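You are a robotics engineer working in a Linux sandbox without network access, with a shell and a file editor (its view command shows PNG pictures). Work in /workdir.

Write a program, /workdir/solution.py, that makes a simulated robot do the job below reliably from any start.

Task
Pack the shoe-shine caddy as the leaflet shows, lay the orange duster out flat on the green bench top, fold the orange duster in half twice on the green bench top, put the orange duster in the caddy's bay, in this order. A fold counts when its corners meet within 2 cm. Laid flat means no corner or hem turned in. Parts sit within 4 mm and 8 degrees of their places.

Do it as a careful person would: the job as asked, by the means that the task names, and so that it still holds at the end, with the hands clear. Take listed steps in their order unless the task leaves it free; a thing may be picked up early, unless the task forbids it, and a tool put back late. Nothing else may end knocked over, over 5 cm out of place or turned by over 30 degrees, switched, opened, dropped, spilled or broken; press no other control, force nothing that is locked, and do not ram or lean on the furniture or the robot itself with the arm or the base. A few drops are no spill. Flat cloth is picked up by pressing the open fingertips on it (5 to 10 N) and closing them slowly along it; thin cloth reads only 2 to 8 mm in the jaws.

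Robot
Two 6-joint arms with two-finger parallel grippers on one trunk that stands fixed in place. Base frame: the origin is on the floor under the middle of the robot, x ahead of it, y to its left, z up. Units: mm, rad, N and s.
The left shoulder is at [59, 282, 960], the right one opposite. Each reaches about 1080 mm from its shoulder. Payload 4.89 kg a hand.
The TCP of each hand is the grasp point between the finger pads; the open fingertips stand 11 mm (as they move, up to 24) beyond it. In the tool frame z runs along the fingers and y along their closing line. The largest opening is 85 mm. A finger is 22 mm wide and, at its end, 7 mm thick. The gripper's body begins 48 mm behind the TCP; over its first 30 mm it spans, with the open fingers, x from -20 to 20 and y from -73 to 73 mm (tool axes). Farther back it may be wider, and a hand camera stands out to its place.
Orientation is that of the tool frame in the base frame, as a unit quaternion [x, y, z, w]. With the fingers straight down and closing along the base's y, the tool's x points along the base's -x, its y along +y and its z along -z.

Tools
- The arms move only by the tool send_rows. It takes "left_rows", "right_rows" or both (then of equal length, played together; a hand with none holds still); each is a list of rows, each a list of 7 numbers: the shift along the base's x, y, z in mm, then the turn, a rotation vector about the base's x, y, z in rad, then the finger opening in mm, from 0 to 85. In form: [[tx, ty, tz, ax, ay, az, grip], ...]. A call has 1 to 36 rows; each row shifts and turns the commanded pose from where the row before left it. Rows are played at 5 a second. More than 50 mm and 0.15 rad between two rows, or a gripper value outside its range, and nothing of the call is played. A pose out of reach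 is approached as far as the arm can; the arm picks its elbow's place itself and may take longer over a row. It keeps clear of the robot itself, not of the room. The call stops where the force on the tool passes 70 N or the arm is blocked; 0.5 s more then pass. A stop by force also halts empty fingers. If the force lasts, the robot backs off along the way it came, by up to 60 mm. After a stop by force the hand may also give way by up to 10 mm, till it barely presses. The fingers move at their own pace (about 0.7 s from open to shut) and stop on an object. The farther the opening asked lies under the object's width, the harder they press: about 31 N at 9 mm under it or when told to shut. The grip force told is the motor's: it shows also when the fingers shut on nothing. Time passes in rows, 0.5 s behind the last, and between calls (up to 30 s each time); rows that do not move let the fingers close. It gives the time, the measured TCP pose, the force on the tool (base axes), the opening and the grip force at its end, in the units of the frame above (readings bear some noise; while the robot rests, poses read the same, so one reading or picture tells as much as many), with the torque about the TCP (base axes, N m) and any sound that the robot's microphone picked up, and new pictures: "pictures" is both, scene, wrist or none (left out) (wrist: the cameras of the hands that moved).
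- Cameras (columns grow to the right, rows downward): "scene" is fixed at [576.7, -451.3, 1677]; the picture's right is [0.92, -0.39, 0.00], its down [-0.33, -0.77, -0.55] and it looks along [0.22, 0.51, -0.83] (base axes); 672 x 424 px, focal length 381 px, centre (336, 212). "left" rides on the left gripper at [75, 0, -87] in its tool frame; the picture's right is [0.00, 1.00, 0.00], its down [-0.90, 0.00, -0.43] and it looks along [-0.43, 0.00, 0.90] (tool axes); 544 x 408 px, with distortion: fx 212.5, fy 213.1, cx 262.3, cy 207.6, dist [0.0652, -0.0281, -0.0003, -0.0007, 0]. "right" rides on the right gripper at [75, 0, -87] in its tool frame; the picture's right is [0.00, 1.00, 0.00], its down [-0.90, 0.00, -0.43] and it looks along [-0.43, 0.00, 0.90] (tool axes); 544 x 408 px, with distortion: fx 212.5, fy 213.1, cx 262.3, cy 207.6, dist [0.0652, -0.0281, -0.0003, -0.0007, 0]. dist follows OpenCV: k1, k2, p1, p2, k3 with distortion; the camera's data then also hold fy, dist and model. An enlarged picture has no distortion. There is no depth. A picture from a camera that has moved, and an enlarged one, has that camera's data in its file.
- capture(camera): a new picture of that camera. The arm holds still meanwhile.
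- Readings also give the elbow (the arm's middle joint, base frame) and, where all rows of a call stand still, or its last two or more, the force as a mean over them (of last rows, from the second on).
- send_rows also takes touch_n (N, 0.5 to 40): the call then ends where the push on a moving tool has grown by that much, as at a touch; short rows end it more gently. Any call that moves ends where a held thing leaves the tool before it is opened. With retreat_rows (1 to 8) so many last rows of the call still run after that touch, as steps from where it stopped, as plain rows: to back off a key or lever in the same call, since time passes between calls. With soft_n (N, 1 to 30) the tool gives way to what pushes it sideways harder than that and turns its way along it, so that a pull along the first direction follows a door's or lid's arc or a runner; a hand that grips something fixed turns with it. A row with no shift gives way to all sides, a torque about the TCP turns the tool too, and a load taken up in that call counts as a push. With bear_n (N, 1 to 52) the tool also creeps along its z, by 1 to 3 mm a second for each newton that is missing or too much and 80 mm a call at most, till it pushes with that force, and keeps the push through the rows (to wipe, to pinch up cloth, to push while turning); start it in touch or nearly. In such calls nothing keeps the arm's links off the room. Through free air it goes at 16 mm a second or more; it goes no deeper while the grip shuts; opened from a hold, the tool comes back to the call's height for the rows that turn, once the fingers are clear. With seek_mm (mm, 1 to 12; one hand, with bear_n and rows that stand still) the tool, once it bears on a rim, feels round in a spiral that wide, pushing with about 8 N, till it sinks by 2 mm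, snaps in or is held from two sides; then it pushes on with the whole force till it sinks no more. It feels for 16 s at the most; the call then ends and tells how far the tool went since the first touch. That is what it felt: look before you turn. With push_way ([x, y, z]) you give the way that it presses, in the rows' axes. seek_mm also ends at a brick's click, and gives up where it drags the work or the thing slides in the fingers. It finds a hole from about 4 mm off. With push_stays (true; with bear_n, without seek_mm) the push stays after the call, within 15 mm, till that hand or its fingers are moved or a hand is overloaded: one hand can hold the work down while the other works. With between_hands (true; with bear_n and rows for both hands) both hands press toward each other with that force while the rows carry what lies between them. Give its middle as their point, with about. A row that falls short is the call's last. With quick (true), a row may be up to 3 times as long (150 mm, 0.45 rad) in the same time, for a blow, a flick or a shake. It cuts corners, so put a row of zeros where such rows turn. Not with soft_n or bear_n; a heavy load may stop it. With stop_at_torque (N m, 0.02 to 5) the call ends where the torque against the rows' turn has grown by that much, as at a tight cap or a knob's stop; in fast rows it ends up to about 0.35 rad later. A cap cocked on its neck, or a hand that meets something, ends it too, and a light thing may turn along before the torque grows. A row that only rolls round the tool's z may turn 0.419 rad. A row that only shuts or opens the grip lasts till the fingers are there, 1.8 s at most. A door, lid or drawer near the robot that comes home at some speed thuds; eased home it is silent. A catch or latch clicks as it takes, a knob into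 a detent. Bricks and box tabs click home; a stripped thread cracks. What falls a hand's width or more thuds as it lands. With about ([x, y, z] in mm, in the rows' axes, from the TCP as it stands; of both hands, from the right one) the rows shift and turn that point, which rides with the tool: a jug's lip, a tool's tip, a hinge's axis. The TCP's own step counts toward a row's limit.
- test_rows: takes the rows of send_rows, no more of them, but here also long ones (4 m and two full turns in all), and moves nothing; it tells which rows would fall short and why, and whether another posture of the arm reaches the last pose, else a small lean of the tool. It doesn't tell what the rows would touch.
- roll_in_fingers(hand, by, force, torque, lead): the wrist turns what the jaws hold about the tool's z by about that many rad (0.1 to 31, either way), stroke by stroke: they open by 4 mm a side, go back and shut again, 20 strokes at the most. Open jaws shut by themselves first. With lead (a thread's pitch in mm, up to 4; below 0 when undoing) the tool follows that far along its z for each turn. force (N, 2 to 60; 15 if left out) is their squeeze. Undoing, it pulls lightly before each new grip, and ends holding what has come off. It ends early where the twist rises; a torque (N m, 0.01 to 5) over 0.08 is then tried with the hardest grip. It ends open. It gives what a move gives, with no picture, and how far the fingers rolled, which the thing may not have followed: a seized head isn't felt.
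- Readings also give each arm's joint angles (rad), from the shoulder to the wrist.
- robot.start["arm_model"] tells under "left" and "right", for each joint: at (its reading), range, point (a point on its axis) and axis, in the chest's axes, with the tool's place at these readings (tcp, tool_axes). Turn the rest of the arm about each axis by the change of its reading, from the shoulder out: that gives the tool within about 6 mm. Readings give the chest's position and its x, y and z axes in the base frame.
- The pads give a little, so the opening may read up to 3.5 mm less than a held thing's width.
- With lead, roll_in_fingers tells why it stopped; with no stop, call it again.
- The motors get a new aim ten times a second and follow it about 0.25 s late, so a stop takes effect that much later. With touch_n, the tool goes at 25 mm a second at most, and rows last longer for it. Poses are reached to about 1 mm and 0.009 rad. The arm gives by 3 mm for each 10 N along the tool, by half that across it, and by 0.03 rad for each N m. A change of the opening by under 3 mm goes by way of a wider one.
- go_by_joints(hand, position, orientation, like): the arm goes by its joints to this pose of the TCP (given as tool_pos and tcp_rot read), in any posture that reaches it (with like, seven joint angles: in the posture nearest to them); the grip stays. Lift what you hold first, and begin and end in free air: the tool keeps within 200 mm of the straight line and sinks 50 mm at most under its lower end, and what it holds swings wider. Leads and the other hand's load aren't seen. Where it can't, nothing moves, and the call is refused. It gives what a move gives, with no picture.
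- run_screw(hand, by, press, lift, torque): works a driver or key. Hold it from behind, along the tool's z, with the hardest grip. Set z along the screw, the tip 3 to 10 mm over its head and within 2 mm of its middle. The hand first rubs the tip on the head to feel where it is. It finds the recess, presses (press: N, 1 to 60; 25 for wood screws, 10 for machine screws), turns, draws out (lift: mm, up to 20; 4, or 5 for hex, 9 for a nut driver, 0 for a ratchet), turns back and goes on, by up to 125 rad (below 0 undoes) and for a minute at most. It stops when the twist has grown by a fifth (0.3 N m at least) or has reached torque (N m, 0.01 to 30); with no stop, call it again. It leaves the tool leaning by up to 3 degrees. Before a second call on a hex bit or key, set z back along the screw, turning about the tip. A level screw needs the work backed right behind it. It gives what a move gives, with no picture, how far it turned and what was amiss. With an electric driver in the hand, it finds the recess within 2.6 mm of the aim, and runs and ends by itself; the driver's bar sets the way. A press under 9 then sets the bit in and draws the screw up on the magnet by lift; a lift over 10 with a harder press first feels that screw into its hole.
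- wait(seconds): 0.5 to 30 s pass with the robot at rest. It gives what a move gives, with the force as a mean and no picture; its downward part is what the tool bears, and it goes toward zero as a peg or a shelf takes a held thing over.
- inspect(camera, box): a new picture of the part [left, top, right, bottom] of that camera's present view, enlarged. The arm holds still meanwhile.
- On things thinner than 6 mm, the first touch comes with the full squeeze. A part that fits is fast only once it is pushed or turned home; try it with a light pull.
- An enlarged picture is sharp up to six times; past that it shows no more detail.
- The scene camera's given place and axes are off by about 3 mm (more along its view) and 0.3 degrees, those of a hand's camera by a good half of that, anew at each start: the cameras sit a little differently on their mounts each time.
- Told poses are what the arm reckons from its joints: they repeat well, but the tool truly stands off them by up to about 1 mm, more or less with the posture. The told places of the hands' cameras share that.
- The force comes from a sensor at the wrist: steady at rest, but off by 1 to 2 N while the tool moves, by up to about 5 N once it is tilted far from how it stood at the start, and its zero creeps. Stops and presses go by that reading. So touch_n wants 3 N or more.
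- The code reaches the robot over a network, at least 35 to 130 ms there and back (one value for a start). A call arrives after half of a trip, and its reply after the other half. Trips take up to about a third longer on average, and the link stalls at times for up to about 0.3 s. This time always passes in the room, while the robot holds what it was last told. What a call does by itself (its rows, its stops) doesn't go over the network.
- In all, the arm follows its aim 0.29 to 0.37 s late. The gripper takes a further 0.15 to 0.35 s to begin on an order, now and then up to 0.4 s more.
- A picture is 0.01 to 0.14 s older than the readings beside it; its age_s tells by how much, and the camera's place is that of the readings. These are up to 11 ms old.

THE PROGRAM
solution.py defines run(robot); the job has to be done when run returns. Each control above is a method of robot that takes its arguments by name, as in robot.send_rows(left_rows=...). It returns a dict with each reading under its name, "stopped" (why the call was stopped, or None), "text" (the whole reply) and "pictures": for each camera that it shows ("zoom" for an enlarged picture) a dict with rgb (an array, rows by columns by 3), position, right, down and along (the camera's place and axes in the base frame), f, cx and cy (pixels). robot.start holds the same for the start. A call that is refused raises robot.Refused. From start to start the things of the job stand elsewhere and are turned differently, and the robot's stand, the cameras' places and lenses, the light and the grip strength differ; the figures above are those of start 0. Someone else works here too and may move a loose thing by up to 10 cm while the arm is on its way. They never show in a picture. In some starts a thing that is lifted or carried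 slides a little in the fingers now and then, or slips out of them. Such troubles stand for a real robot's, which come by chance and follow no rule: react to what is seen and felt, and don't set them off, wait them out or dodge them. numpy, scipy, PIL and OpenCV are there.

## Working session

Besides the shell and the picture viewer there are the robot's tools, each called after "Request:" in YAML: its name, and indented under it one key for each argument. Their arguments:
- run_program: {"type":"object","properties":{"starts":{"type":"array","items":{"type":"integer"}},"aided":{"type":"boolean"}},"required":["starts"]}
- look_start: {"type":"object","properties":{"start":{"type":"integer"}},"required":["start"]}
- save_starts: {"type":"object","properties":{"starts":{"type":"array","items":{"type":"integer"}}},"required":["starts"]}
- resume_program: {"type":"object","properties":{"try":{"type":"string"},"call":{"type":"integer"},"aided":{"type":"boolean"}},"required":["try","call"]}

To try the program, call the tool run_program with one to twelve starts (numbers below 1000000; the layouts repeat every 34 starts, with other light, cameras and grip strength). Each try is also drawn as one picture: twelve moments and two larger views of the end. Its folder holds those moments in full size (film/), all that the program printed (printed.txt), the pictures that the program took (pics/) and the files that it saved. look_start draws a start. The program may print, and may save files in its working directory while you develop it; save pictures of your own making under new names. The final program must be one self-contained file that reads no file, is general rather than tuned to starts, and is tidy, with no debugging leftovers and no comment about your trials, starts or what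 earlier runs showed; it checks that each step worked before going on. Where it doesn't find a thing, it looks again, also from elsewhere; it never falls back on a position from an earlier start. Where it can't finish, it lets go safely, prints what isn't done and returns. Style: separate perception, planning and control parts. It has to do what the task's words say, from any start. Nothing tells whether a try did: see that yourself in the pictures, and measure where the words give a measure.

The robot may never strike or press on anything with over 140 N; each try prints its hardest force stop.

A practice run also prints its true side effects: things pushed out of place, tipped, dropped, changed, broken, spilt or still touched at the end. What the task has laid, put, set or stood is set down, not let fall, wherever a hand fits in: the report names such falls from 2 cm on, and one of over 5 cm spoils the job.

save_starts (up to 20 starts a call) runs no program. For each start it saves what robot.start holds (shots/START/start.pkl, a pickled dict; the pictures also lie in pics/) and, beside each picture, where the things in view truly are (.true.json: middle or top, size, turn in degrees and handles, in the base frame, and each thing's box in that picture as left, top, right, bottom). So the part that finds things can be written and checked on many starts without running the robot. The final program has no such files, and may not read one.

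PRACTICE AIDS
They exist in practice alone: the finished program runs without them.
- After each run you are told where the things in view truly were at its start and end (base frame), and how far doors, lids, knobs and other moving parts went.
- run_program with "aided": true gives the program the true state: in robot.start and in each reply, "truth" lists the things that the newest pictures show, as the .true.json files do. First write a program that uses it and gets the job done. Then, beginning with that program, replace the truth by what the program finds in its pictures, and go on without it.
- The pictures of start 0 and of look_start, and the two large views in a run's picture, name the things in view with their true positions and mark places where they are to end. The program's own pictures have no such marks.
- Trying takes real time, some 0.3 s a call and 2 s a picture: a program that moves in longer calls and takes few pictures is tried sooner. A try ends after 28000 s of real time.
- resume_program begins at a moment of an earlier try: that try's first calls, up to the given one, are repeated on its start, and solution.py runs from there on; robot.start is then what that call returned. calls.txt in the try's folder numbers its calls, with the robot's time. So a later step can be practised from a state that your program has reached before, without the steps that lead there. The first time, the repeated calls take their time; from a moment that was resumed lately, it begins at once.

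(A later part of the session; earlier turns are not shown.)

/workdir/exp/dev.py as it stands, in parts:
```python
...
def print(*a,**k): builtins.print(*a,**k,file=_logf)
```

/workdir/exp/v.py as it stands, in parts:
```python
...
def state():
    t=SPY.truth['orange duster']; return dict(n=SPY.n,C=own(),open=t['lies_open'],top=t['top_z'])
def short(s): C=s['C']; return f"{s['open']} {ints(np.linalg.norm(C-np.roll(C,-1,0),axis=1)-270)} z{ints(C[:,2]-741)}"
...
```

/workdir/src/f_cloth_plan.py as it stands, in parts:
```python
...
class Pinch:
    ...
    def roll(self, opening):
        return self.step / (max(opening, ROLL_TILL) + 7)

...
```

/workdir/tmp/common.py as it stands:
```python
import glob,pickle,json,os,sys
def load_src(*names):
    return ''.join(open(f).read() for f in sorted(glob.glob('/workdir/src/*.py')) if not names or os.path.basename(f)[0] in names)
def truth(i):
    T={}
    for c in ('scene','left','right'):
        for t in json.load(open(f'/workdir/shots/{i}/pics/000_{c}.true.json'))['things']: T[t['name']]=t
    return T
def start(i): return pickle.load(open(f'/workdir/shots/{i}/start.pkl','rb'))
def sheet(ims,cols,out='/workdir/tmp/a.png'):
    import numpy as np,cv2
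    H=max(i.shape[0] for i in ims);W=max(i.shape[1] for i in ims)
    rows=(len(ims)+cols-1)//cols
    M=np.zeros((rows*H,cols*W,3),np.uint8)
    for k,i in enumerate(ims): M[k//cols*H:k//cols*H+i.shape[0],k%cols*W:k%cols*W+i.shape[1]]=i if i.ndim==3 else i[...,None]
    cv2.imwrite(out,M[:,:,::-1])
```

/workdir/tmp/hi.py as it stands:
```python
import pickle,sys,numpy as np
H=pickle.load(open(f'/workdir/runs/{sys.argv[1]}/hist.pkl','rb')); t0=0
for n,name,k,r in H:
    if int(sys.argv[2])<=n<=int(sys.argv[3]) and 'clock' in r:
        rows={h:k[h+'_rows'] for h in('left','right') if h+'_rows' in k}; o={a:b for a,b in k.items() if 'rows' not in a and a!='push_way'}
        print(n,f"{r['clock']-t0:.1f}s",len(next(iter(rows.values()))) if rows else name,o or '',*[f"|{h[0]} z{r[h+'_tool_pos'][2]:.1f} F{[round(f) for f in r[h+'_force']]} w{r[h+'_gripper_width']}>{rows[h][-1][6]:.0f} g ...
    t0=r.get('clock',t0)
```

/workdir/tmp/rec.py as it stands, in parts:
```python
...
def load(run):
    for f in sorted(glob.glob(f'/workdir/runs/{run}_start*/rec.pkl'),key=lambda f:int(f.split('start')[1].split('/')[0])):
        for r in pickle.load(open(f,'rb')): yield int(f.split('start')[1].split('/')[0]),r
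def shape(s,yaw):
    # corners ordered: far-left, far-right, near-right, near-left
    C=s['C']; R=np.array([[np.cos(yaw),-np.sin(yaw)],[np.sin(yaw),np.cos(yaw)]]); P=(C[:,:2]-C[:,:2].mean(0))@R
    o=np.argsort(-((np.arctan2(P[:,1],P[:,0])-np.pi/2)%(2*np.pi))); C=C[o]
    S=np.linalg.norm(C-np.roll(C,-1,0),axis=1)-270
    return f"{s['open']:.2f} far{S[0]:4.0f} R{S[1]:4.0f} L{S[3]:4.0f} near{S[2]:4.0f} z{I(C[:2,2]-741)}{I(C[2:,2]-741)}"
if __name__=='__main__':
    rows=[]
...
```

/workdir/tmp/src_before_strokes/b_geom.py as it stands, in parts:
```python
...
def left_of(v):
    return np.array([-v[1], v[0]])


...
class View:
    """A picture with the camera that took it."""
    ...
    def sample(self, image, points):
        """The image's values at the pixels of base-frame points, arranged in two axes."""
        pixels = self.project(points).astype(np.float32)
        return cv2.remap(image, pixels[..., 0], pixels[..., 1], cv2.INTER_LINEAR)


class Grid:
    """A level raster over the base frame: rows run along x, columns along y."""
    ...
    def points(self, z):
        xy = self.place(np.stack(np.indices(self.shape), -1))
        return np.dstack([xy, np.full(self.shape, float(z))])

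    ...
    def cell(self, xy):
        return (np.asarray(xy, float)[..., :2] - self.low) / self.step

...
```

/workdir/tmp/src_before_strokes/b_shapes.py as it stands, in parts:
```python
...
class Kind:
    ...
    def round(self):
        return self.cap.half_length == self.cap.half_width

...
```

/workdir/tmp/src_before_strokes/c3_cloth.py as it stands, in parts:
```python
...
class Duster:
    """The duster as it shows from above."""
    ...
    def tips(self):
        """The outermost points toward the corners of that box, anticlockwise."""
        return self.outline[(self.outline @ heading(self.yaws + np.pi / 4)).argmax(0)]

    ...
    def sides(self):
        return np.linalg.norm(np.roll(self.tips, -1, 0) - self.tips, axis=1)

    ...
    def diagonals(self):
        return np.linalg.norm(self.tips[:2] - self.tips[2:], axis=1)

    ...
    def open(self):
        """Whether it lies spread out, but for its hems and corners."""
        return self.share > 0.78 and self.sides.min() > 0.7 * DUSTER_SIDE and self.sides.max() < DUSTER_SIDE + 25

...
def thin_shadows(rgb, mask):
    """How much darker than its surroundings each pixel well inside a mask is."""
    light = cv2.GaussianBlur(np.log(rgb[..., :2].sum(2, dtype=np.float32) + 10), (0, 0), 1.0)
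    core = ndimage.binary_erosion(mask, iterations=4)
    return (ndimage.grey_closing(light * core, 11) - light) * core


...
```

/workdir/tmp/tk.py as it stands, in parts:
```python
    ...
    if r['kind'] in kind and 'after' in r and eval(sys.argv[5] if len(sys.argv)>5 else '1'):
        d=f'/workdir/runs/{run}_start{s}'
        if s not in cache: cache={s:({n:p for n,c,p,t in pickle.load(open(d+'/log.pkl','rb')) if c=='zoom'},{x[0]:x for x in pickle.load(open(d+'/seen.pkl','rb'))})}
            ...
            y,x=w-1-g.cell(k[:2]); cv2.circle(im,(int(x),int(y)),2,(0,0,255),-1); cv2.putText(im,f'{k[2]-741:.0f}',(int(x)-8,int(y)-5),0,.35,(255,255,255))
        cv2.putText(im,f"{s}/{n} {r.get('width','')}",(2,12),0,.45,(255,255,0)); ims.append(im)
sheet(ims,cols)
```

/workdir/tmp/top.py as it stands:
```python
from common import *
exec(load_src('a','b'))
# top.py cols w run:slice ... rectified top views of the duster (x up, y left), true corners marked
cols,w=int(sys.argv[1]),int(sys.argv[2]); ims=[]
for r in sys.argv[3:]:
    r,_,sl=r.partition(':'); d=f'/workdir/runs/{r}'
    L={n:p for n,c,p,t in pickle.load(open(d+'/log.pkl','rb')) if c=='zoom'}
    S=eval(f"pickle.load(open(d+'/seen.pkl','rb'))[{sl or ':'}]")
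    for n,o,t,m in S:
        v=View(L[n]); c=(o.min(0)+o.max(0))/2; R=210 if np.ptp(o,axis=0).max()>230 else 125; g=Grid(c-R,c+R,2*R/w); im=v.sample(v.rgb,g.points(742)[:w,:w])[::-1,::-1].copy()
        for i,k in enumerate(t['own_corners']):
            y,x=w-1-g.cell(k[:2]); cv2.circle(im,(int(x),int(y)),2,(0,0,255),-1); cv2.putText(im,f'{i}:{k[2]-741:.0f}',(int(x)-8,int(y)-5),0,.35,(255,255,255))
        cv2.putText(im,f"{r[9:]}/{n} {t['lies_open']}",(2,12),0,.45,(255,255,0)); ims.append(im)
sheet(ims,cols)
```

View /workdir/tmp/a.png

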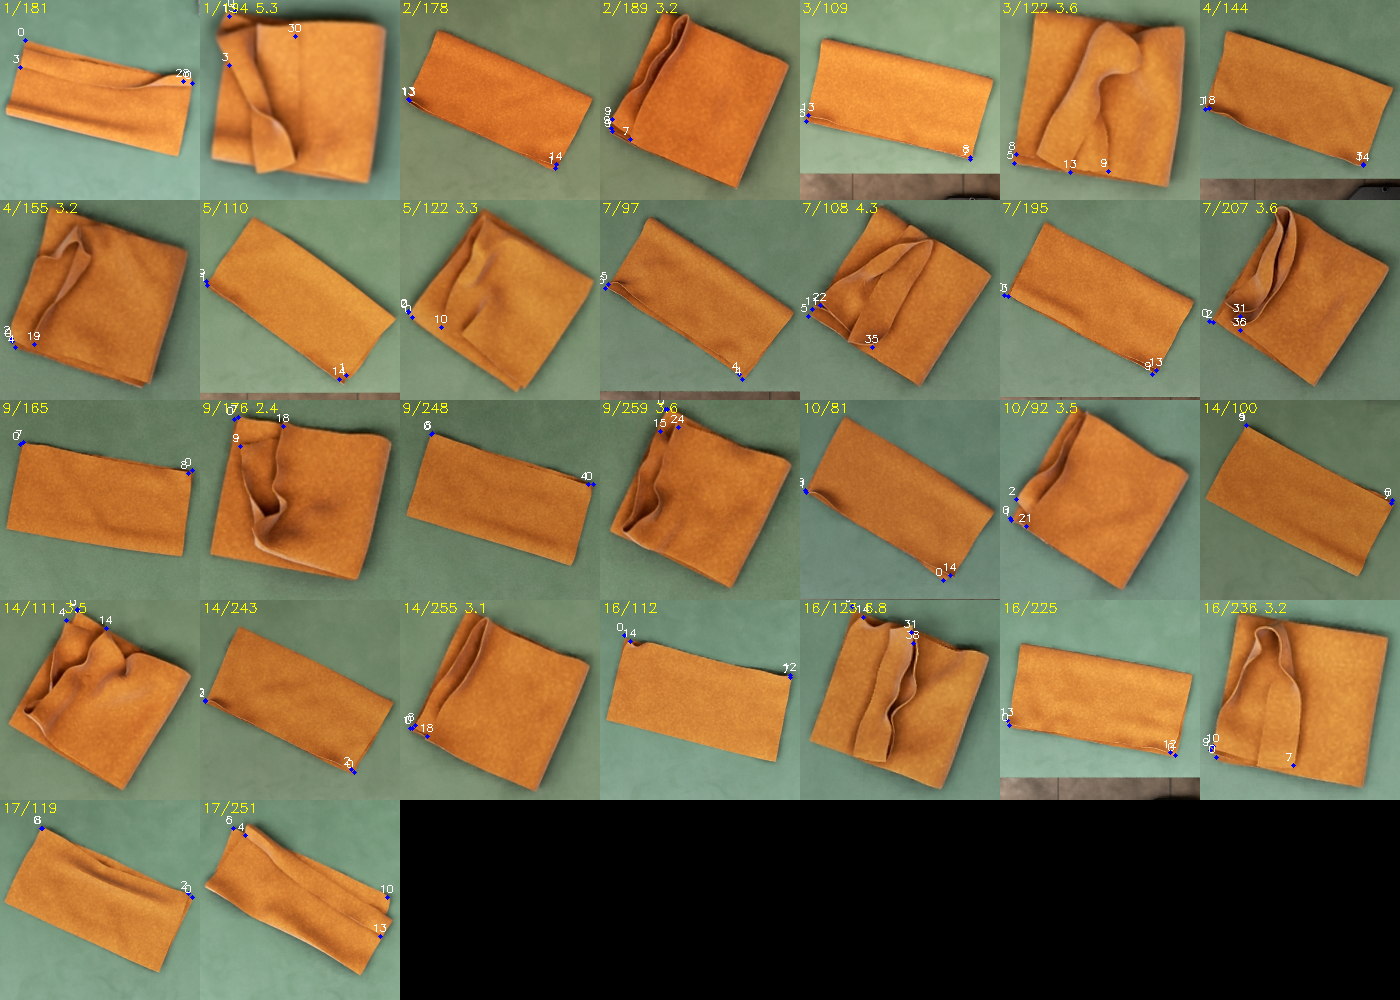

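```bash
cd /workdir/tmp; python3 hi.py 065_start6 88 97; python3 hi.py 065_start9 86 89; python3 - <<'EOF'
import pickle
for n,name,k,r in pickle.load(open('/workdir/runs/065_start9/hist.pkl','rb')):
    if n==88: print([l for l in r['text'].split('\n') if 'reach' in l])
EOF
for f in ../runs/065_start*/dev.txt; do echo -n "$(basename $(dirname $f) | cut -c10-): "; grep -o "seen [0-9.]*\|^FOLD2\|^FOLD1\|^duster" $f | sed 's/seen //; s/FOLD/F/; s/duster/X/; s/^0//' | tr '\n' ' '; echo; done; python3 top.py 8 175 065_start6:3:9 065_start1:0:8 065_start5:5: 065_start10:3:
```

```text
88 6.4s 24  |r z829.9 F[0, 0, 0] w36.0>36 g0 
89 1.0s 1  |l z789.3 F[1, 0, 0] w36.0>36 g0 |r z789.4 F[0, 0, 0] w36.0>36 g0 
90 1.6s 3 {'touch_n': 10} |l z767.6 F[1, 0, 0] w36.0>36 g0 |r z767.9 F[0, 0, 0] w36.0>36 g0 
91 1.5s 4 {'bear_n': 7.0} |l z764.1 F[1, 1, 13] w36.8>36 g2 |r z764.3 F[-1, -2, 8] w36.4>36 g1 
92 3.0s 8 {'bear_n': 7.0} |l z765.7 F[0, 0, 7] w8.8>9 g0 |r z765.6 F[-1, 1, 6] w8.8>9 g0 
93 5.7s 1  |l z765.4 F[0, 0, 4] w0.0>0 g1 |r z765.6 F[-2, 0, 7] w2.8>0 g15 
94 1.6s 4  |l z766.4 F[0, 0, 0] w0.0>0 g0 |r z765.7 F[-1, 1, 4] w2.8>0 g15 
95 1.5s 4  |l z767.7 F[0, 0, 0] w0.0>0 g1 |r z765.7 F[0, 0, 3] w2.8>0 g15 
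96 1.6s 4  |l z769.7 F[0, 0, 0] w0.0>0 g0 |r z767.0 F[0, 0, 0] w2.8>0 g15 
97 1.7s 2  |l z769.7 F[0, 0, 0] w39.9>40 g0 
86 1.5s 4  |l z765.7 F[0, 0, 1] w2.9>0 g9 |r z766.3 F[0, -1, 0] w2.4>0 g19 
87 1.6s 4  |l z766.9 F[0, 0, 0] w2.9>0 g9 |r z767.3 F[0, -1, 0] w2.4>0 g19 
88 1.4s 18  |l z811.3 F[-1, 0, 0] w2.9>0 g10 |r z801.0 F[-1, -2, -1] w2.4>0 g19 
89 1.8s 2  |r z800.9 F[0, -1, -1] w40.4>40 g0 
['right hand out of reach, approached as far as the arm can: row 3 (row 3: the arm would meet the other arm; short by 11.0 mm and 0.035 rad)']
1: .30 .44 X .43 .59 .88 .90 1.01 .46 F1 .22 F2 X .22 .24 .38 
10: .35 .94 .99 .51 F1 .26 F2 .30 X .30 X .31 .53 .52 1.01 
14: .37 .93 1.03 .52 F1 .26 F2 .29 X .28 .35 .52 1.02 .50 F1 .26 F2 
16: .25 .53 .97 1.01 .51 F1 .26 F2 .23 .78 .93 1.02 .51 F1 .26 F2 .41 
17: .25 X .28 .34 1.00 .51 F1 X .44 .73 1.01 1.01 .47 F1 
2: .39 .45 X .36 .53 1.02 1.03 1.03 .52 F1 .26 F2 .27 .26 .20 
3: .28 .82 .85 1.03 .52 F1 .26 F2 X .26 .42 .49 .53 .55 
4: .30 .47 .57 .98 1.02 .53 F1 .27 F2 .33 .59 1.00 
5: .44 .40 1.01 .53 F1 .26 F2 X .27 .32 .46 .53 .63 .75 
6: .24 .24 .75 1.02 X .99 1.03 X 1.01 X 1.00 1.03 1.03 1.04 
7: .29 .66 1.02 .51 F1 .26 F2 .32 .38 1.03 .51 F1 .24 F2 .26 
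9: .28 .34 1.03 X .65 X .65 1.02 .52 F1 .29 F2 .59 1.01 .52 F1 .26 F2 
```

View /workdir/tmp/a.png

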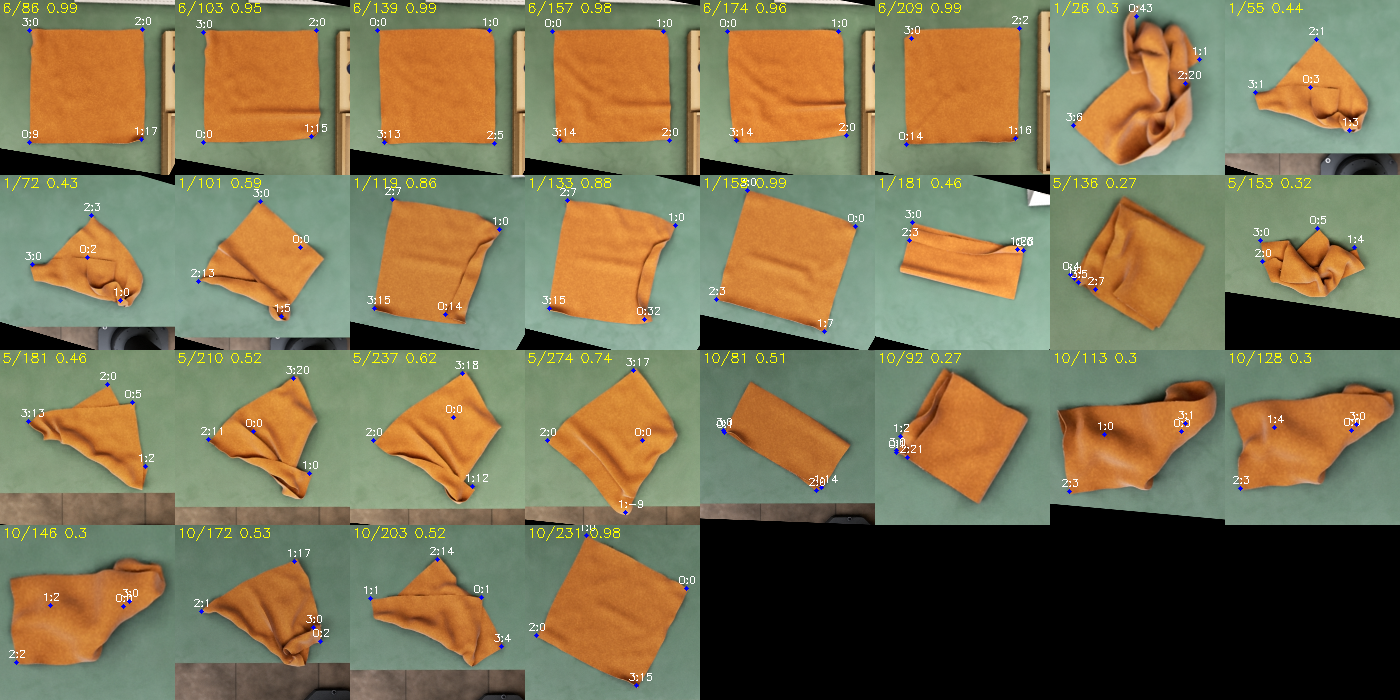

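```bash
cd /workdir/tmp; cat f2.py | head -20; cat common.py; cat ../src/c1_see.py
```

```text
from common import *
exec(load_src('a','b','c'))
def lines(v,o):
    g=Grid(o.min(0)-10,o.max(0)+10,1.0); rgb=v.sample(v.rgb,g.points(742)).astype(np.float32)
    L=cv2.GaussianBlur(np.log(rgb[...,0]+rgb[...,1]+10),(0,0),1.0)
    inside=np.zeros(g.shape,np.uint8); cv2.fillPoly(inside,[np.round(g.cell(o))[:,::-1].astype(np.int32)],1)
    core=ndimage.binary_erosion(inside,iterations=4)
    L=np.where(core,L,L[core].min())
    return g,(ndimage.grey_closing(L,11)-L)*core
rows=[];ims=[]
for r in sorted(glob.glob('/workdir/runs/06[23]_start*')):
    if r.endswith(('start0','start8','start1')): continue
    L={n:p for n,c,p,t in pickle.load(open(r+'/log.pkl','rb')) if c=='zoom'}
    for n,o,t,m in pickle.load(open(r+'/seen.pkl','rb')):
        d=Duster(o)
        if not d.open or d.turned_in<12: continue
        v=View(L[n]); g,B=lines(v,o); C=np.array(t['own_corners'])
        if C[:,2].min()<738: continue
        for f in d.flaws[:4]:
            if f.depth<12: continue
import glob,pickle,json,os,sys
def load_src(*names):
    return ''.join(open(f).read() for f in sorted(glob.glob('/workdir/src/*.py')) if not names or os.path.basename(f)[0] in names)
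def truth(i):
    T={}
    for c in ('scene','left','right'):
        for t in json.load(open(f'/workdir/shots/{i}/pics/000_{c}.true.json'))['things']: T[t['name']]=t
    return T
def start(i): return pickle.load(open(f'/workdir/shots/{i}/start.pkl','rb'))
def sheet(ims,cols,out='/workdir/tmp/a.png'):
    import numpy as np,cv2
    H=max(i.shape[0] for i in ims);W=max(i.shape[1] for i in ims)
    rows=(len(ims)+cols-1)//cols
    M=np.zeros((rows*H,cols*W,3),np.uint8)
    for k,i in enumerate(ims): M[k//cols*H:k//cols*H+i.shape[0],k%cols*W:k%cols*W+i.shape[1]]=i if i.ndim==3 else i[...,None]
    cv2.imwrite(out,M[:,:,::-1])


# ======================================================================================
# Perception: colours and outlines
# ======================================================================================

class Sight(View):
    """A view in which each pixel is weighed against the known colours."""

    @cached_property
    def tones(self):
        """Each pixel in the measures of COLOURS."""
        rgb = cv2.GaussianBlur(self.rgb.astype(np.float32), (0, 0), 0.7)
        red, green, blue = np.moveaxis(rgb, -1, 0)
        bench = (green > 1.1 * red) & (green > 1.06 * blue) & (green > 35)
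        base = np.median(rgb[bench], 0) if bench.mean() > 0.01 else np.array([100.0, 125.0, 97.0])
        logs = np.log(rgb + 8) - np.log(base + 8)
        return np.dstack([logs.mean(2), logs[..., 0] - logs[..., 1], logs[..., 2] - logs[..., 1]]
                         ).astype(np.float32)

    @cached_property
    def likeness(self):
        """For each known colour, how surely each pixel is of it, from 0 to 1."""
        odds = {name: np.exp(-0.5 * colour_misfit(self.tones, name)) for name in COLOURS}
        total = sum(odds.values()) + 1e-3
        return {name: (odd / total).astype(np.float32) for name, odd in odds.items()}


def colour_misfit(tones, name):
    """How ill tones fit a colour that shade may darken and gloss may take part of the way to cream."""
    matt = np.float32(COLOURS[name])
    slack = 0.07 + 0.11 * np.hypot(*matt[1:])
    misfits = []
    for gloss in (0.0,) if name in ("wood", "cream", "orange") else (0.0, 0.25, 0.5):
        light, red, blue = np.moveaxis(tones - matt - gloss * (np.float32(COLOURS["cream"]) - matt), -1, 0)
        misfits.append((light / np.where(light < 0, 0.45, 0.3)) ** 2
                       + (red ** 2 + blue ** 2) / slack ** 2 + 2 * gloss)
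    return np.minimum.reduce(misfits)


def colour_map(sights, points, colour):
    """How surely the points are of a colour in every sight that shows them; NaN where none does."""
    maps = [np.where(sight.shows(points), sight.sample(sight.likeness[colour], points), np.nan)
            for sight in sights]
    return np.fmin.reduce(maps)


def top_map(sights, points, colour):
    """How surely the points lie on something of a colour. Gloss only adds light, so the colour is
    judged in the sight that shows each point darkest."""
    lights = np.array([np.where(sight.shows(points), sight.sample(sight.tones[..., 0], points), np.inf)
                       for sight in sights])
    colours = np.array([colour_map([sight], points, colour) for sight in sights])
    bare = np.fmax.reduce([colour_map([sight], points, "green") for sight in sights])
    return (1 - bare) * np.take_along_axis(colours, lights.argmin(0)[None], 0)[0]


def search_shape(shown, grid, shape, yaws, allowed=True):
    """Where a flat shape best fills a colour map and its surroundings don't: score, place, yaw."""
    reach = int((np.hypot(shape.half_length, shape.half_width) + 6 * grid.step) / grid.step)
    offsets = (np.stack(np.indices((2 * reach + 1,) * 2), -1) - reach) * grid.step
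    seen, shown = np.isfinite(shown).astype(np.float32), np.nan_to_num(shown).astype(np.float32)

    def mean_over(kernel):
        kernel = (kernel / kernel.sum()).astype(np.float32)
        total, share = (cv2.filter2D(image, -1, kernel, borderType=cv2.BORDER_CONSTANT)
                        for image in (shown, seen))
        return total / np.maximum(share, 0.7)

    best = (-1.0, None, 0.0)
    for yaw in yaws:
        beyond = shape.side_distance(offsets @ turn2(yaw)) / grid.step
        score = np.where(allowed, mean_over(beyond < -0.5) - mean_over((beyond > 1) & (beyond < 5)), -1.0)
        cell = np.unravel_index(score.argmax(), score.shape)
        if score[cell] > best[0]:
            best = (float(score[cell]), grid.place(cell), yaw)
    return best


def line_points(view, frame, corners, hidden):
    """Points along the convex outline of some corners, and its outward normals in the picture."""
    pixels = view.project(out_of(frame, corners))
    hull = cv2.convexHull(pixels.astype(np.float32), returnPoints=False)[:, 0]
    ends = np.roll(hull, -1)
    sides = pixels[ends] - pixels[hull]
    lengths = np.linalg.norm(sides, axis=1)
    run = np.r_[0, np.cumsum(lengths)]
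    marks = np.arange(0.5, run[-1], max(4.0, run[-1] / 160))
    side = np.searchsorted(run, marks) - 1
    share = ((marks - run[side]) / lengths[side])[:, None]
    points = corners[hull[side]] * (1 - share) + corners[ends[side]] * share
    normals = sides[side, ::-1] * [1, -1] / lengths[side, None]
    shown = view.shows(out_of(frame, points), hidden)
    return points[shown], normals[shown]


def outline_points(view, frame, pieces, rims=()):
    """What the view should show of a thing's outlines: those of its pieces and of some flat rims."""
    lines = [line_points(view, frame, rim, view.hidden) for rim in rims]
    hidden = view.hidden.copy()
    eye = into(frame, view.origin)
    for piece in sorted(pieces, key=lambda piece: piece.distance(eye)):
        lines.append(line_points(view, frame, piece.corners, hidden))
        view.cover(hidden, out_of(frame, piece.corners))
    return [np.vstack(column) for column in zip(*lines)]


def nearest_edges(view, places, normals, reach):
    """The pixels where the colour changes most, up to reach mm along each normal, and mm a pixel."""
    scale = np.maximum((places - view.origin) @ view.axes[2], 1.0) / view.focal[0]
    steps = np.linspace(-1, 1, 41)
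    probes = steps * (reach / scale + 1.0)[:, None]
    pixels = (view.project(places)[:, None] + probes[..., None] * normals[:, None]).astype(np.float32)
    roots = cv2.GaussianBlur(np.sqrt(view.rgb.astype(np.float32) + 8), (0, 0), 0.9)
    change = np.gradient(cv2.remap(roots, pixels[..., 0], pixels[..., 1], cv2.INTER_CUBIC), axis=1)
    change = ndimage.gaussian_filter1d(change, 1.5, axis=1)
    strength = np.abs(change.mean(2)) + 3 * change.std(2)
    best = (strength * (1 - 0.5 * steps ** 2)).argmax(1)
    return pixels[np.arange(len(best)), best], scale


def fit_outlines(views, frame_for, spread, pieces, rims=(), reaches=(4.0, 2.5, 1.5, 1.5)):
    """Fit a thing's outlines to the views. frame_for(values, view) is its frame for some values,
    which are expected within spread of zero. Gives the values and the share of outline found."""
    values, spread = np.zeros(len(spread)), np.array(spread, float)
    for reach in reaches:
        found = []
        for view in views:
            frame = frame_for(values, view)
            points, normals = outline_points(view, frame, pieces, rims)
            if len(points):
                found.append((view, points, normals, *nearest_edges(view, out_of(frame, points), normals, reach)))
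        if sum(len(one[1]) for one in found) < 15:
            return values, 0.0

        def gaps(values):
            return np.concatenate([np.sum((view.project(out_of(frame_for(values, view), points)) - pixels)
                                          * normals, 1) * scale for view, points, normals, pixels, scale in found])

        def misfits(values):
            gap = gaps(values) / (0.3 * reach)
            return np.r_[0.5 * np.sign(gap) * np.sqrt(np.log1p(gap ** 2)), values / spread]

        values = optimize.least_squares(misfits, values, x_scale=spread, max_nfev=20).x
    return values, float(np.mean(np.abs(gaps(values)) < np.maximum(np.concatenate([one[4] for one in found]), 0.8)))
```

```bash
cd /workdir/tmp; cat > sh.py <<'EOF'
# sh.py cols w run kinds [filter]: picture and shadow map, turned so that `way` points up
from common import *
import rec
exec(load_src('a','b','c'))
def views(run,kind,cond='1',key='after'):
  cache={}
  for s,r in rec.load(run):
    if r['kind'] in kind and key in r and eval(cond):
        d=f'/workdir/runs/{run}_start{s}'
        if s not in cache: cache={s:({n:p for n,c,p,t in pickle.load(open(d+'/log.pkl','rb')) if c=='zoom'},{x[0]:x for x in pickle.load(open(d+'/seen.pkl','rb'))})}
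        L,S=cache[s]; n,o,t,m=S[r[key]['n']]; v=View(L[n]); g=Grid(o.min(0)-20,o.max(0)+20,1.0); z={'fold1':744,'fold2':748,'stow':760}.get(r['kind'],742); rgb=v.sample(v.rgb,g.points(z))
        mask=np.zeros(g.shape,np.uint8); cv2.fillPoly(mask,[np.round(g.cell(o))[:,::-1].astype(np.int32)],1)
        yield s,r,n,v,z,Duster(o,True,partial(g.read,thin_shadows(rgb,mask>0))),np.array(t['own_corners'])
if __name__=='__main__':
  cols,w,run,kind=int(sys.argv[1]),int(sys.argv[2]),sys.argv[3],sys.argv[4].split(','); ims=[]
  for s,r,n,v,z,d,C in views(run,kind,*sys.argv[5:]):
    way=r['way']; c=d.tips.mean(0); R=np.ptp(d.outline@left_of(way))/2+10; Q=np.ptp(d.outline@way)/2+10; k=2*R/w
    u,x=np.mgrid[Q:-Q:-k,R:-R:-k]; P=c+u[...,None]*way+x[...,None]*left_of(way)
    im=v.sample(v.rgb,np.dstack([P,0*u+z])).copy(); sh=np.clip(d.shadows(P)*1000,0,255).astype(np.uint8); sh=np.dstack([sh,sh,sh*(sh<100)]).astype(np.uint8)
    for q in C:
        y,x=(Q-(q[:2]-c)@way)/k,(R-(q[:2]-c)@left_of(way))/k
        cv2.circle(im,(int(x),int(y)),2,(0,0,255),-1); cv2.putText(im,f'{q[2]-z+5:.0f}',(int(x)+2,int(y)+12),0,.35,(255,255,255))
    cv2.putText(sh,f"{s}/{n} {r.get('width','')}",(2,len(sh)-4),0,.45,(0,255,255)); ims.append(np.vstack([im,sh]))
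  sheet(ims,cols)
EOF
python3 sh.py 4 320 065 fold1
```

```text
(no output)
```

View /workdir/tmp/a.png

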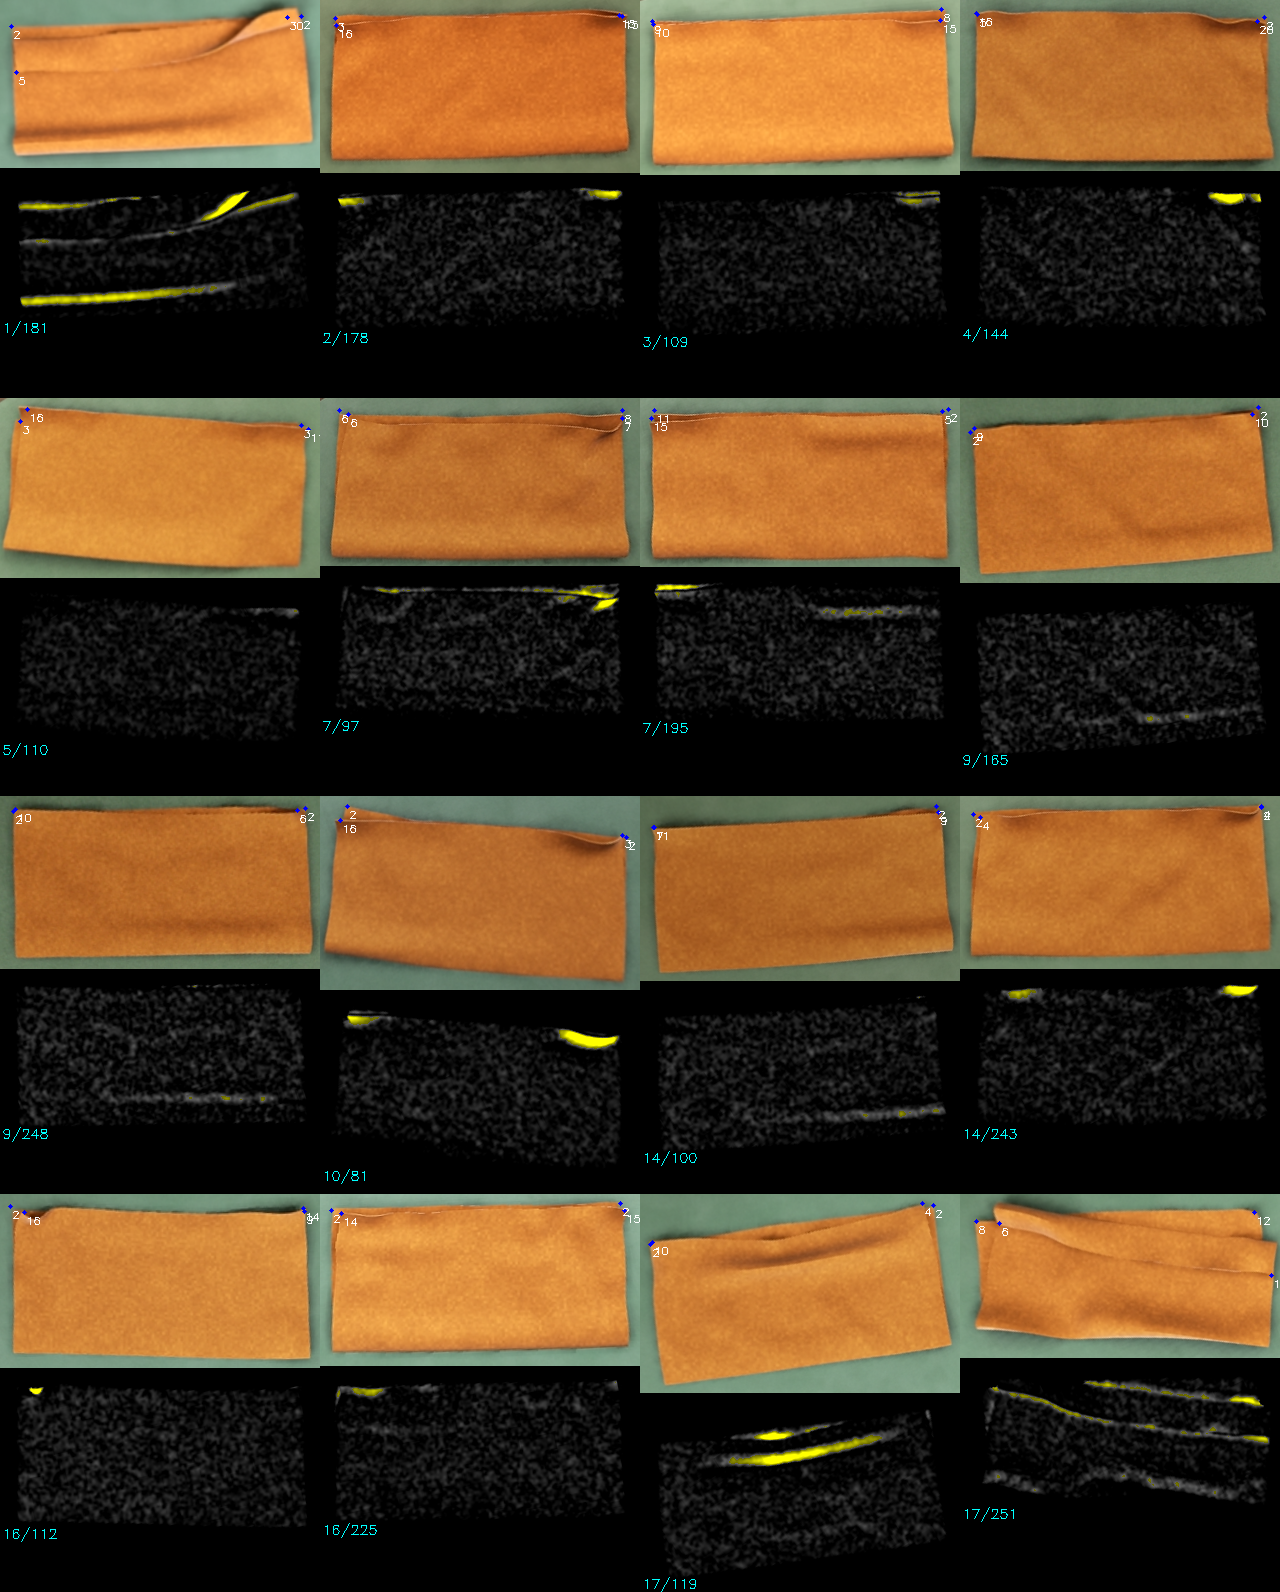

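```bash
cd /workdir/tmp; cat > cop.py <<'EOF'
import rec,pickle,sys,numpy as np
for s,r in rec.load(sys.argv[1]):
    if r['kind']==sys.argv[2] and 'after' in r:
        H=[h for h in pickle.load(open(f'/workdir/runs/{sys.argv[1]}_start{s}/hist.pkl','rb')) if r['before']['n']<h[0]<r['after']['n']]
        i=[k for k,h in enumerate(H) if 'bear_n' in h[2]]; i=[k for k in i if k<i[0]+5]; hand=[k for k in H[i[0]][2] if 'rows' in k][0][:-5]
        free=H[i[0]-2][3]; w=np.r_[r['way'],0]; out=[]
        for k in i[-2:]:
            x=H[k][3]; F=np.array(x[hand+'_force'])-free[hand+'_force']; T=np.array(x[hand+'_ft_torque'])-free[hand+'_ft_torque']
            T=T*1000-np.cross([0,0,-20],F); out.append(f"F{F[2]:.0f} Fw{F@w:.1f} cop{np.cross([0,0,1],T)@w/F[2]:5.1f} z{x[hand+'_tool_pos'][2]:.1f} w{x[hand+'_gripper_width']}")
        print(s,r['after']['n'],r['step'],r['force'],*out,'| shut',H[i[-1]+1][3][hand+'_gripper_width'],'end',r.get('width'))
EOF
python3 cop.py 065 fold2; cat > fl.py <<'EOF'
from common import *
exec(load_src('a','b','c'))
rows=[]
for r in sorted(glob.glob('/workdir/runs/06[2-9]_start*')):
    for n,o,t,m in pickle.load(open(r+'/seen.pkl','rb')):
        d=Duster(o); C=np.array(t['own_corners']); S=np.linalg.norm(C-np.roll(C,-1,0),axis=1)-270
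        if d.open and d.turned_in<12: rows.append((round(d.turned_in,1),r[14:].replace('_start','/'),n,t['lies_open'],int(S.min()),int(C[:,2].max()-741),round(d.sides.min()-270),round(d.diagonals.min()-382)))
for r in sorted(rows): print(*r,end=' | ')
EOF
python3 fl.py
```

```text
1 194 1.3 20.0 F18 Fw0.4 cop 10.8 z758.5 w59.9 F19 Fw-4.9 cop -8.5 z764.8 w16.5 | shut 16.5 end 5.3
2 189 1.3 12.0 F12 Fw-0.0 cop  9.6 z759.9 w59.2 F14 Fw-3.7 cop  7.1 z765.7 w12.8 | shut 3.6 end 3.2
3 122 2.3 12.0 F13 Fw-2.0 cop -8.0 z760.1 w58.0 F11 Fw-3.7 cop 14.6 z765.1 w13.1 | shut 11.2 end 3.6
4 155 2.3 20.0 F19 Fw-1.0 cop -5.7 z760.1 w59.6 F28 Fw-6.6 cop 10.9 z765.6 w10.4 | shut 3.2 end 3.2
5 122 1.3 20.0 F18 Fw-1.0 cop -8.0 z759.7 w59.7 F21 Fw-5.5 cop  6.8 z765.5 w8.4 | shut 8.4 end 3.3
7 108 1.3 12.0 F10 Fw0.3 cop 22.6 z760.2 w58.4 F13 Fw-4.7 cop 21.2 z765.4 w16.8 | shut 16.8 end 4.3
7 207 1.3 12.0 F13 Fw-0.0 cop  2.0 z760.0 w58.1 F13 Fw-3.8 cop 14.6 z765.5 w7.6 | shut 7.6 end 3.6
9 176 1.3 20.0 F19 Fw0.8 cop  9.0 z759.6 w59.5 F17 Fw-4.4 cop  7.1 z765.4 w13.7 | shut 12.4 end 2.4
9 259 1.3 20.0 F20 Fw-1.1 cop -1.2 z759.5 w60.0 F19 Fw-5.6 cop 10.3 z765.2 w12.8 | shut 10.8 end 3.6
10 92 2.3 20.0 F22 Fw-2.0 cop-15.0 z760.1 w58.2 F20 Fw-4.8 cop  5.9 z765.2 w12.5 | shut 3.8 end 3.5
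14 111 2.3 12.0 F11 Fw-1.1 cop -5.0 z760.6 w58.1 F10 Fw-3.0 cop 11.5 z765.6 w9.4 | shut 3.9 end 3.5
14 255 2.3 20.0 F16 Fw-2.0 cop  3.0 z759.9 w59.7 F18 Fw-5.0 cop 10.2 z765.4 w10.9 | shut 4.7 end 3.1
16 123 1.3 12.0 F13 Fw1.4 cop 14.7 z759.4 w58.4 F11 Fw-3.1 cop  9.0 z764.7 w17.2 | shut 17.2 end 6.8
16 236 1.3 12.0 F14 Fw1.0 cop -1.5 z759.5 w58.0 F12 Fw-2.6 cop -3.4 z765.0 w12.8 | shut 9.6 end 3.2
2.9 064/3 126 1.0 -2 3 -3 -2 | 3.2 065/14 221 1.0 -6 6 -5 -5 | 3.2 065/7 77 0.99 -3 16 -1 0 | 3.3 065/7 175 1.0 0 10 1 1 | 3.7 065/16 92 0.99 -10 29 -1 -5 | 3.8 062/6 104 1.0 -2 12 0 5 | 4.0 065/2 158 0.99 -5 17 -1 -1 | 4.1 062/7 131 1.0 -3 8 -2 0 | 4.2 065/3 89 1.0 0 10 1 0 | 4.3 065/17 99 0.99 -5 13 -5 -11 | 4.4 065/9 77 1.0 0 10 0 -1 | 4.5 062/10 233 0.98 0 11 -2 -4 | 4.6 065/14 79 1.0 0 10 -1 1 | 4.9 062/4 204 1.0 -7 16 -3 -1 | 4.9 062/5 195 1.0 1 7 0 1 | 4.9 062/7 94 1.0 -3 3 -3 -3 | 4.9 064/6 97 0.94 -40 19 -29 -11 | 5.2 065/10 61 0.96 -10 3 -11 -12 | 6.2 062/7 191 1.0 -3 7 -4 -2 | 6.3 065/10 231 0.98 -7 15 -8 -7 | 6.6 062/4 188 1.0 -3 14 -4 -4 | 6.8 065/16 204 1.0 0 0 -3 -4 | 6.9 062/10 351 1.0 -2 13 -9 -10 | 7.0 062/7 227 0.99 -12 13 -9 -5 | 7.1 062/6 271 1.0 -6 16 -4 -2 | 7.5 062/11 109 1.0 -4 13 -2 -5 | 7.5 065/6 86 0.99 -6 17 -5 -5 | 7.6 064/9 168 0.94 -21 16 -21 -30 | 7.7 062/11 101 1.0 -5 13 -6 -3 | 7.7 062/4 180 1.0 -2 14 -5 -1 | 7.7 064/4 151 0.95 -10 0 -13 -18 | 8.1 064/11 117 0.98 -7 10 -6 -4 | 8.4 064/2 98 0.98 -12 16 -13 -8 | 8.4 065/9 228 0.97 -10 15 -9 -13 | 8.5 062/11 295 1.0 0 3 -5 -4 | 8.7 062/10 174 0.95 -12 5 -23 -15 | 8.9 065/1 158 0.99 -6 7 -8 -8 | 9.1 064/6 80 0.97 -29 19 -23 -9 | 9.2 065/9 145 1.0 -7 1 -8 -10 | 9.8 065/5 89 0.99 -3 4 -6 -10 | 10.1 062/10 482 0.99 -5 19 -12 -10 | 10.2 062/4 172 0.99 -11 15 -8 -13 | 10.4 065/4 124 1.0 -2 11 -3 -9 |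 10.5 062/11 279 1.0 -3 3 -7 -10 | 10.6 062/11 287 1.0 -4 2 -16 -10 | 10.7 062/7 337 1.0 -5 10 -5 -3 | 10.7 062/9 427 1.0 -15 19 -14 -11 | 10.7 064/4 127 0.97 -5 0 -9 -12 | 11.0 062/10 188 0.95 -11 9 -18 -15 | 11.1 065/17 229 0.99 -12 9 -12 -13 | 11.5 063/6 17 0.97 -9 22 -9 -17 | 11.5 064/14 192 0.94 -14 5 -13 -17 | 11.5 065/6 157 0.98 -8 14 -12 -16 | 11.7 062/9 435 1.0 -13 19 -12 -13 | 11.7 065/17 201 0.99 -15 19 -15 -13 | 11.9 065/6 252 1.0 -6 21 -5 -9 | 12.0 064/2 76 0.96 -16 18 -14 -16 | 
```

```bash
cd /workdir/tmp; python3 - <<'EOF'
import rec
for s,r in rec.load('065'):
    if r['kind']=='smooth' and 'after' in r: print(s,r['after']['n'],r['clear'],rec.shape(r['before'],-.3),'|',rec.shape(r['after'],-.3))
EOF
grep -B2 -A1 "out of reach" ../runs/065_start*/dev.txt | cut -c13-130; python3 hi.py 065_start5 181 210 | cut -c1-120; sed -n 1,75p ../src/c2_things.py
```

```text
1 133 3.5 0.86 far  -4 R -28 L  -6 near -97 z[7, 0][14, 15] | 0.88 far  -3 R -29 L  -5 near -39 z[7, 0][32, 15]
2 131 0.8 0.98 far   4 R -18 L   2 near -22 z[2, 8][15, 7] | 1.00 far   5 R -11 L   2 near -16 z[2, 7][18, 7]
3 66 3.5 0.81 far   4 R-117 L -55 near  -4 z[0, 0][8, 2] | 0.84 far   4 R -91 L -53 near  -8 z[0, 0][10, 5]
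6 252 0.8 1.00 far   5 R   2 L -13 near -14 z[0, 0][5, 18] | 1.00 far   3 R   1 L  -6 near  -6 z[0, 0][5, 21]
10 61 3.5 0.92 far   5 R  -8 L   2 near -28 z[0, 3][0, 1] | 0.96 far   4 R -11 L   3 near  -7 z[0, 3][1, 1]
16 181 3.5 0.77 far  -5 R -26 L -37 near -57 z[3, 3][0, 0] | 0.92 far   0 R -19 L  -1 near -35 z[0, 4][0, 0]
start16/dev.txt-FOLD pitch 0.7 clear 3.5 -177deg
start16/dev.txt-[211] pinched r:1 l:2 w2.4 g35 w2.4 g36
start16/dev.txt:      call 214 send_rows right hand out of reach, approached as far as the arm can: row 3 (row 3: th
start16/dev.txt-   turned [-19, -6, 17] [-8, -9, 16]

start3/dev.txt-FOLD pitch 0.7 clear 0.8 179deg
start3/dev.txt-[96] pinched r:0 l:3 w2.3 g18 w2.3 g23
start3/dev.txt:      call 99 send_rows right hand out of reach, approached as far as the arm can: row 3 (row 3: th
start3/dev.txt-   turned [-21, 2, 15] [5, 1, 1]

start9/dev.txt-FOLD pitch 0.7 clear 2.0 89deg
start9/dev.txt-[87] pinched r:1 l:2 w2.4 g19 w2.9 g9
start9/dev.txt:      call 88 send_rows right hand out of reach, approached as far as the arm can: row 3 (row 3: th
start9/dev.txt-duster: a hand fell short of its goal; looking again
182 7.5s 28  |l z829.9 F[1, 0, 0] w36.3>36 g0 
183 5.1s 22  |r z830.5 F[0, 0, 1] w35.7>36 g0 
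184 1.0s 1  |l z789.3 F[0, 0, 0] w36.3>36 g0 |r z789.1 F[0, 0, 1] w35.7>36 g0 
185 1.5s 3 {'touch_n': 10} |l z768.5 F[0, 1, 0] w36.3>36 g0 |r z767.8 F[0, 0, 1] w35.7>36 g0 
186 1.4s 4 {'bear_n': 7.0} |l z764.3 F[-2, 0, 8] w36.9>36 g1 |r z764.8 F[-1, 0, 6] w36.0>36 g0 
187 1.5s 4 {'bear_n': 7.0} |l z764.3 F[-2, 0, 8] w36.9>36 g1 |r z764.6 F[0, 0, 8] w36.0>36 g1 
188 2.8s 8 {'bear_n': 7.0} |l z765.5 F[1, 0, 5] w6.3>9 g0 |r z766.4 F[0, 1, 8] w6.3>9 g3 
189 5.6s 1  |l z765.5 F[-1, 1, 5] w2.4>0 g30 |r z766.4 F[0, 1, 7] w6.3>0 g4 
190 1.4s 4  |l z765.6 F[-1, 0, 4] w2.4>0 g31 |r z766.6 F[0, 0, 4] w6.3>0 g3 
191 2.1s 4  |l z765.8 F[1, 1, 0] w2.4>0 g31 |r z767.0 F[1, 1, 4] w2.7>0 g32 
192 5.0s 22  |l z1048.7 F[1, 1, 0] w2.4>0 g30 |r z1049.7 F[0, -1, 0] w2.7>0 g33 
193 2.8s 18 {'touch_n': 3} |l z1048.4 F[0, -1, 0] w2.4>0 g30 |r z1050.4 F[1, 1, 0] w2.7>0 g32 in row 11 (right hand): th
194 1.2s 3  |l z1048.6 F[0, -1, 0] w2.4>0 g31 |r z1050.4 F[1, 1, 1] w2.7>0 g32 
195 4.0s 17  |l z777.8 F[-1, -2, 0] w2.4>0 g30 |r z778.3 F[2, 2, 1] w2.7>0 g31 
196 1.7s 2  |l z777.8 F[0, 1, 0] w27.3>27 g0 |r z778.0 F[0, 0, 0] w26.7>27 g0 
197 1.2s 3  |l z828.6 F[0, 0, -1] w27.6>27 g0 |r z827.7 F[0, 0, 0] w26.7>27 g0 
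199 1.6s 1  |l z830.3 F[0, 1, 0] w12.3>12 g0 |r z831.1 F[0, 0, 0] w12.0>12 g0 
200 1.7s 1  |l z791.6 F[0, 0, 0] w12.3>12 g0 |r z790.6 F[0, 0, 1] w12.0>12 g0 
201 2.3s 3 {'touch_n': 10} |l z767.8 F[0, 1, 0] w12.3>12 g0 |r z769.1 F[0, 0, 1] w12.0>12 g0 
202 1.5s 4 {'bear_n': 6.0} |l z764.4 F[-1, 0, 6] w12.3>12 g0 |r z765.3 F[0, 0, 3] w12.0>12 g0 
203 1.4s 4 {'bear_n': 6.0} |l z764.4 F[-2, 0, 6] w12.3>12 g0 |r z765.1 F[0, 0, 7] w12.0>12 g0 
204 3.2s 12 {'bear_n': 6.0} |l z750.9 F[-1, -1, 5] w84.9>84 g3 |r z751.6 F[1, 0, 3] w84.3>84 g1 
205 1.3s 3  |l z798.7 F[1, 0, 0] w84.0>84 g0 |r z800.8 F[0, 0, 0] w84.0>84 g0 
206 5.3s 23  |r z1119.6 F[0, 0, 1] w84.0>85 g0 
207 5.1s 22  |l z1073.0 F[-1, 1, 0] w84.0>85 g0 
209 1.7s 4  |l z1142.3 F[0, 1, 0] w84.0>85 g0 


# ======================================================================================
# Perception: the bench, the caddy, the leaflet and the parts
# ======================================================================================

@dataclass(eq=False)
class Part:
    kind: Kind
    colour: str
    frame: np.ndarray = None  # None while it is not known where the part is
    hole: tuple = None
    relayed: bool = False
    packed: bool = False

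    @property
    def name(self):
        return f"{self.colour} {self.kind.name}"


@dataclass
class Scene:
    """What is known of the things on the bench."""
    parts: list
    caddy: np.ndarray = None
    bench: np.ndarray = None  # its front right corner
    leaflet: list = field(default_factory=list)

    @property
    def loose(self):
        return [part for part in self.parts if not part.packed]

    @property
    def missing(self):
        return {part for part in self.loose if part.frame is None}

    def on_bench(self, xy, margin=0.0):
        return np.all((xy > self.bench + margin) & (xy < self.bench + BENCH_SIZE - margin), -1)

    def floor_at(self, xy):
        """The height of the bay's floor over the bay, else of the bench."""
        return BENCH_Z + CADDY_FLOOR * (BAY.side_distance(into(self.caddy, at(xy, 0))) < 0)

    def side_of(self, xy):
        """1 to the caddy's left, -1 to its right, 0 in line with it."""
        y = into(self.caddy, at(xy, 0))[1]
        return np.sign(y) * (abs(y) > BAY_BLOCK.half_width)

    def seat(self, part):
        """The frame of a part that sits in its hole."""
        return self.caddy @ frame_at(at(part.hole, CADDY_FLOOR), np.pi / 2)

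    def things(self, but=None):
        """What stands on the bench, as frames with prisms."""
        things = list(self.leaflet)
        if self.caddy is not None:
            things += [(self.caddy, piece) for piece in (HOLE_BLOCK, BAY, *BAY_WALLS)]
        for part in self.parts:
            frame = self.seat(part) if part.packed else part.frame
            if part is not but and frame is not None:
                things += [(frame, piece) for piece in part.kind.bulk]
        return things

    def room(self):
        """The bench, the walls and the shelf; till the bench is found, as near as they can be."""
        if self.bench is None:
            return [(frame_at(BENCH_Z * UP), BENCH_TOP), (frame_at((FAR, -495, BENCH_Z)), WALL_SHELF)]
        return [(frame_at(at(self.bench, BENCH_Z)), piece) for piece in (BENCH_TOP, WALL_SHELF, *WALLS)]


def largest_patch(mask):
    labels, count = ndimage.label(mask)
    return labels == 1 + np.bincount(labels.ravel())[1:].argmax() if count else mask
```

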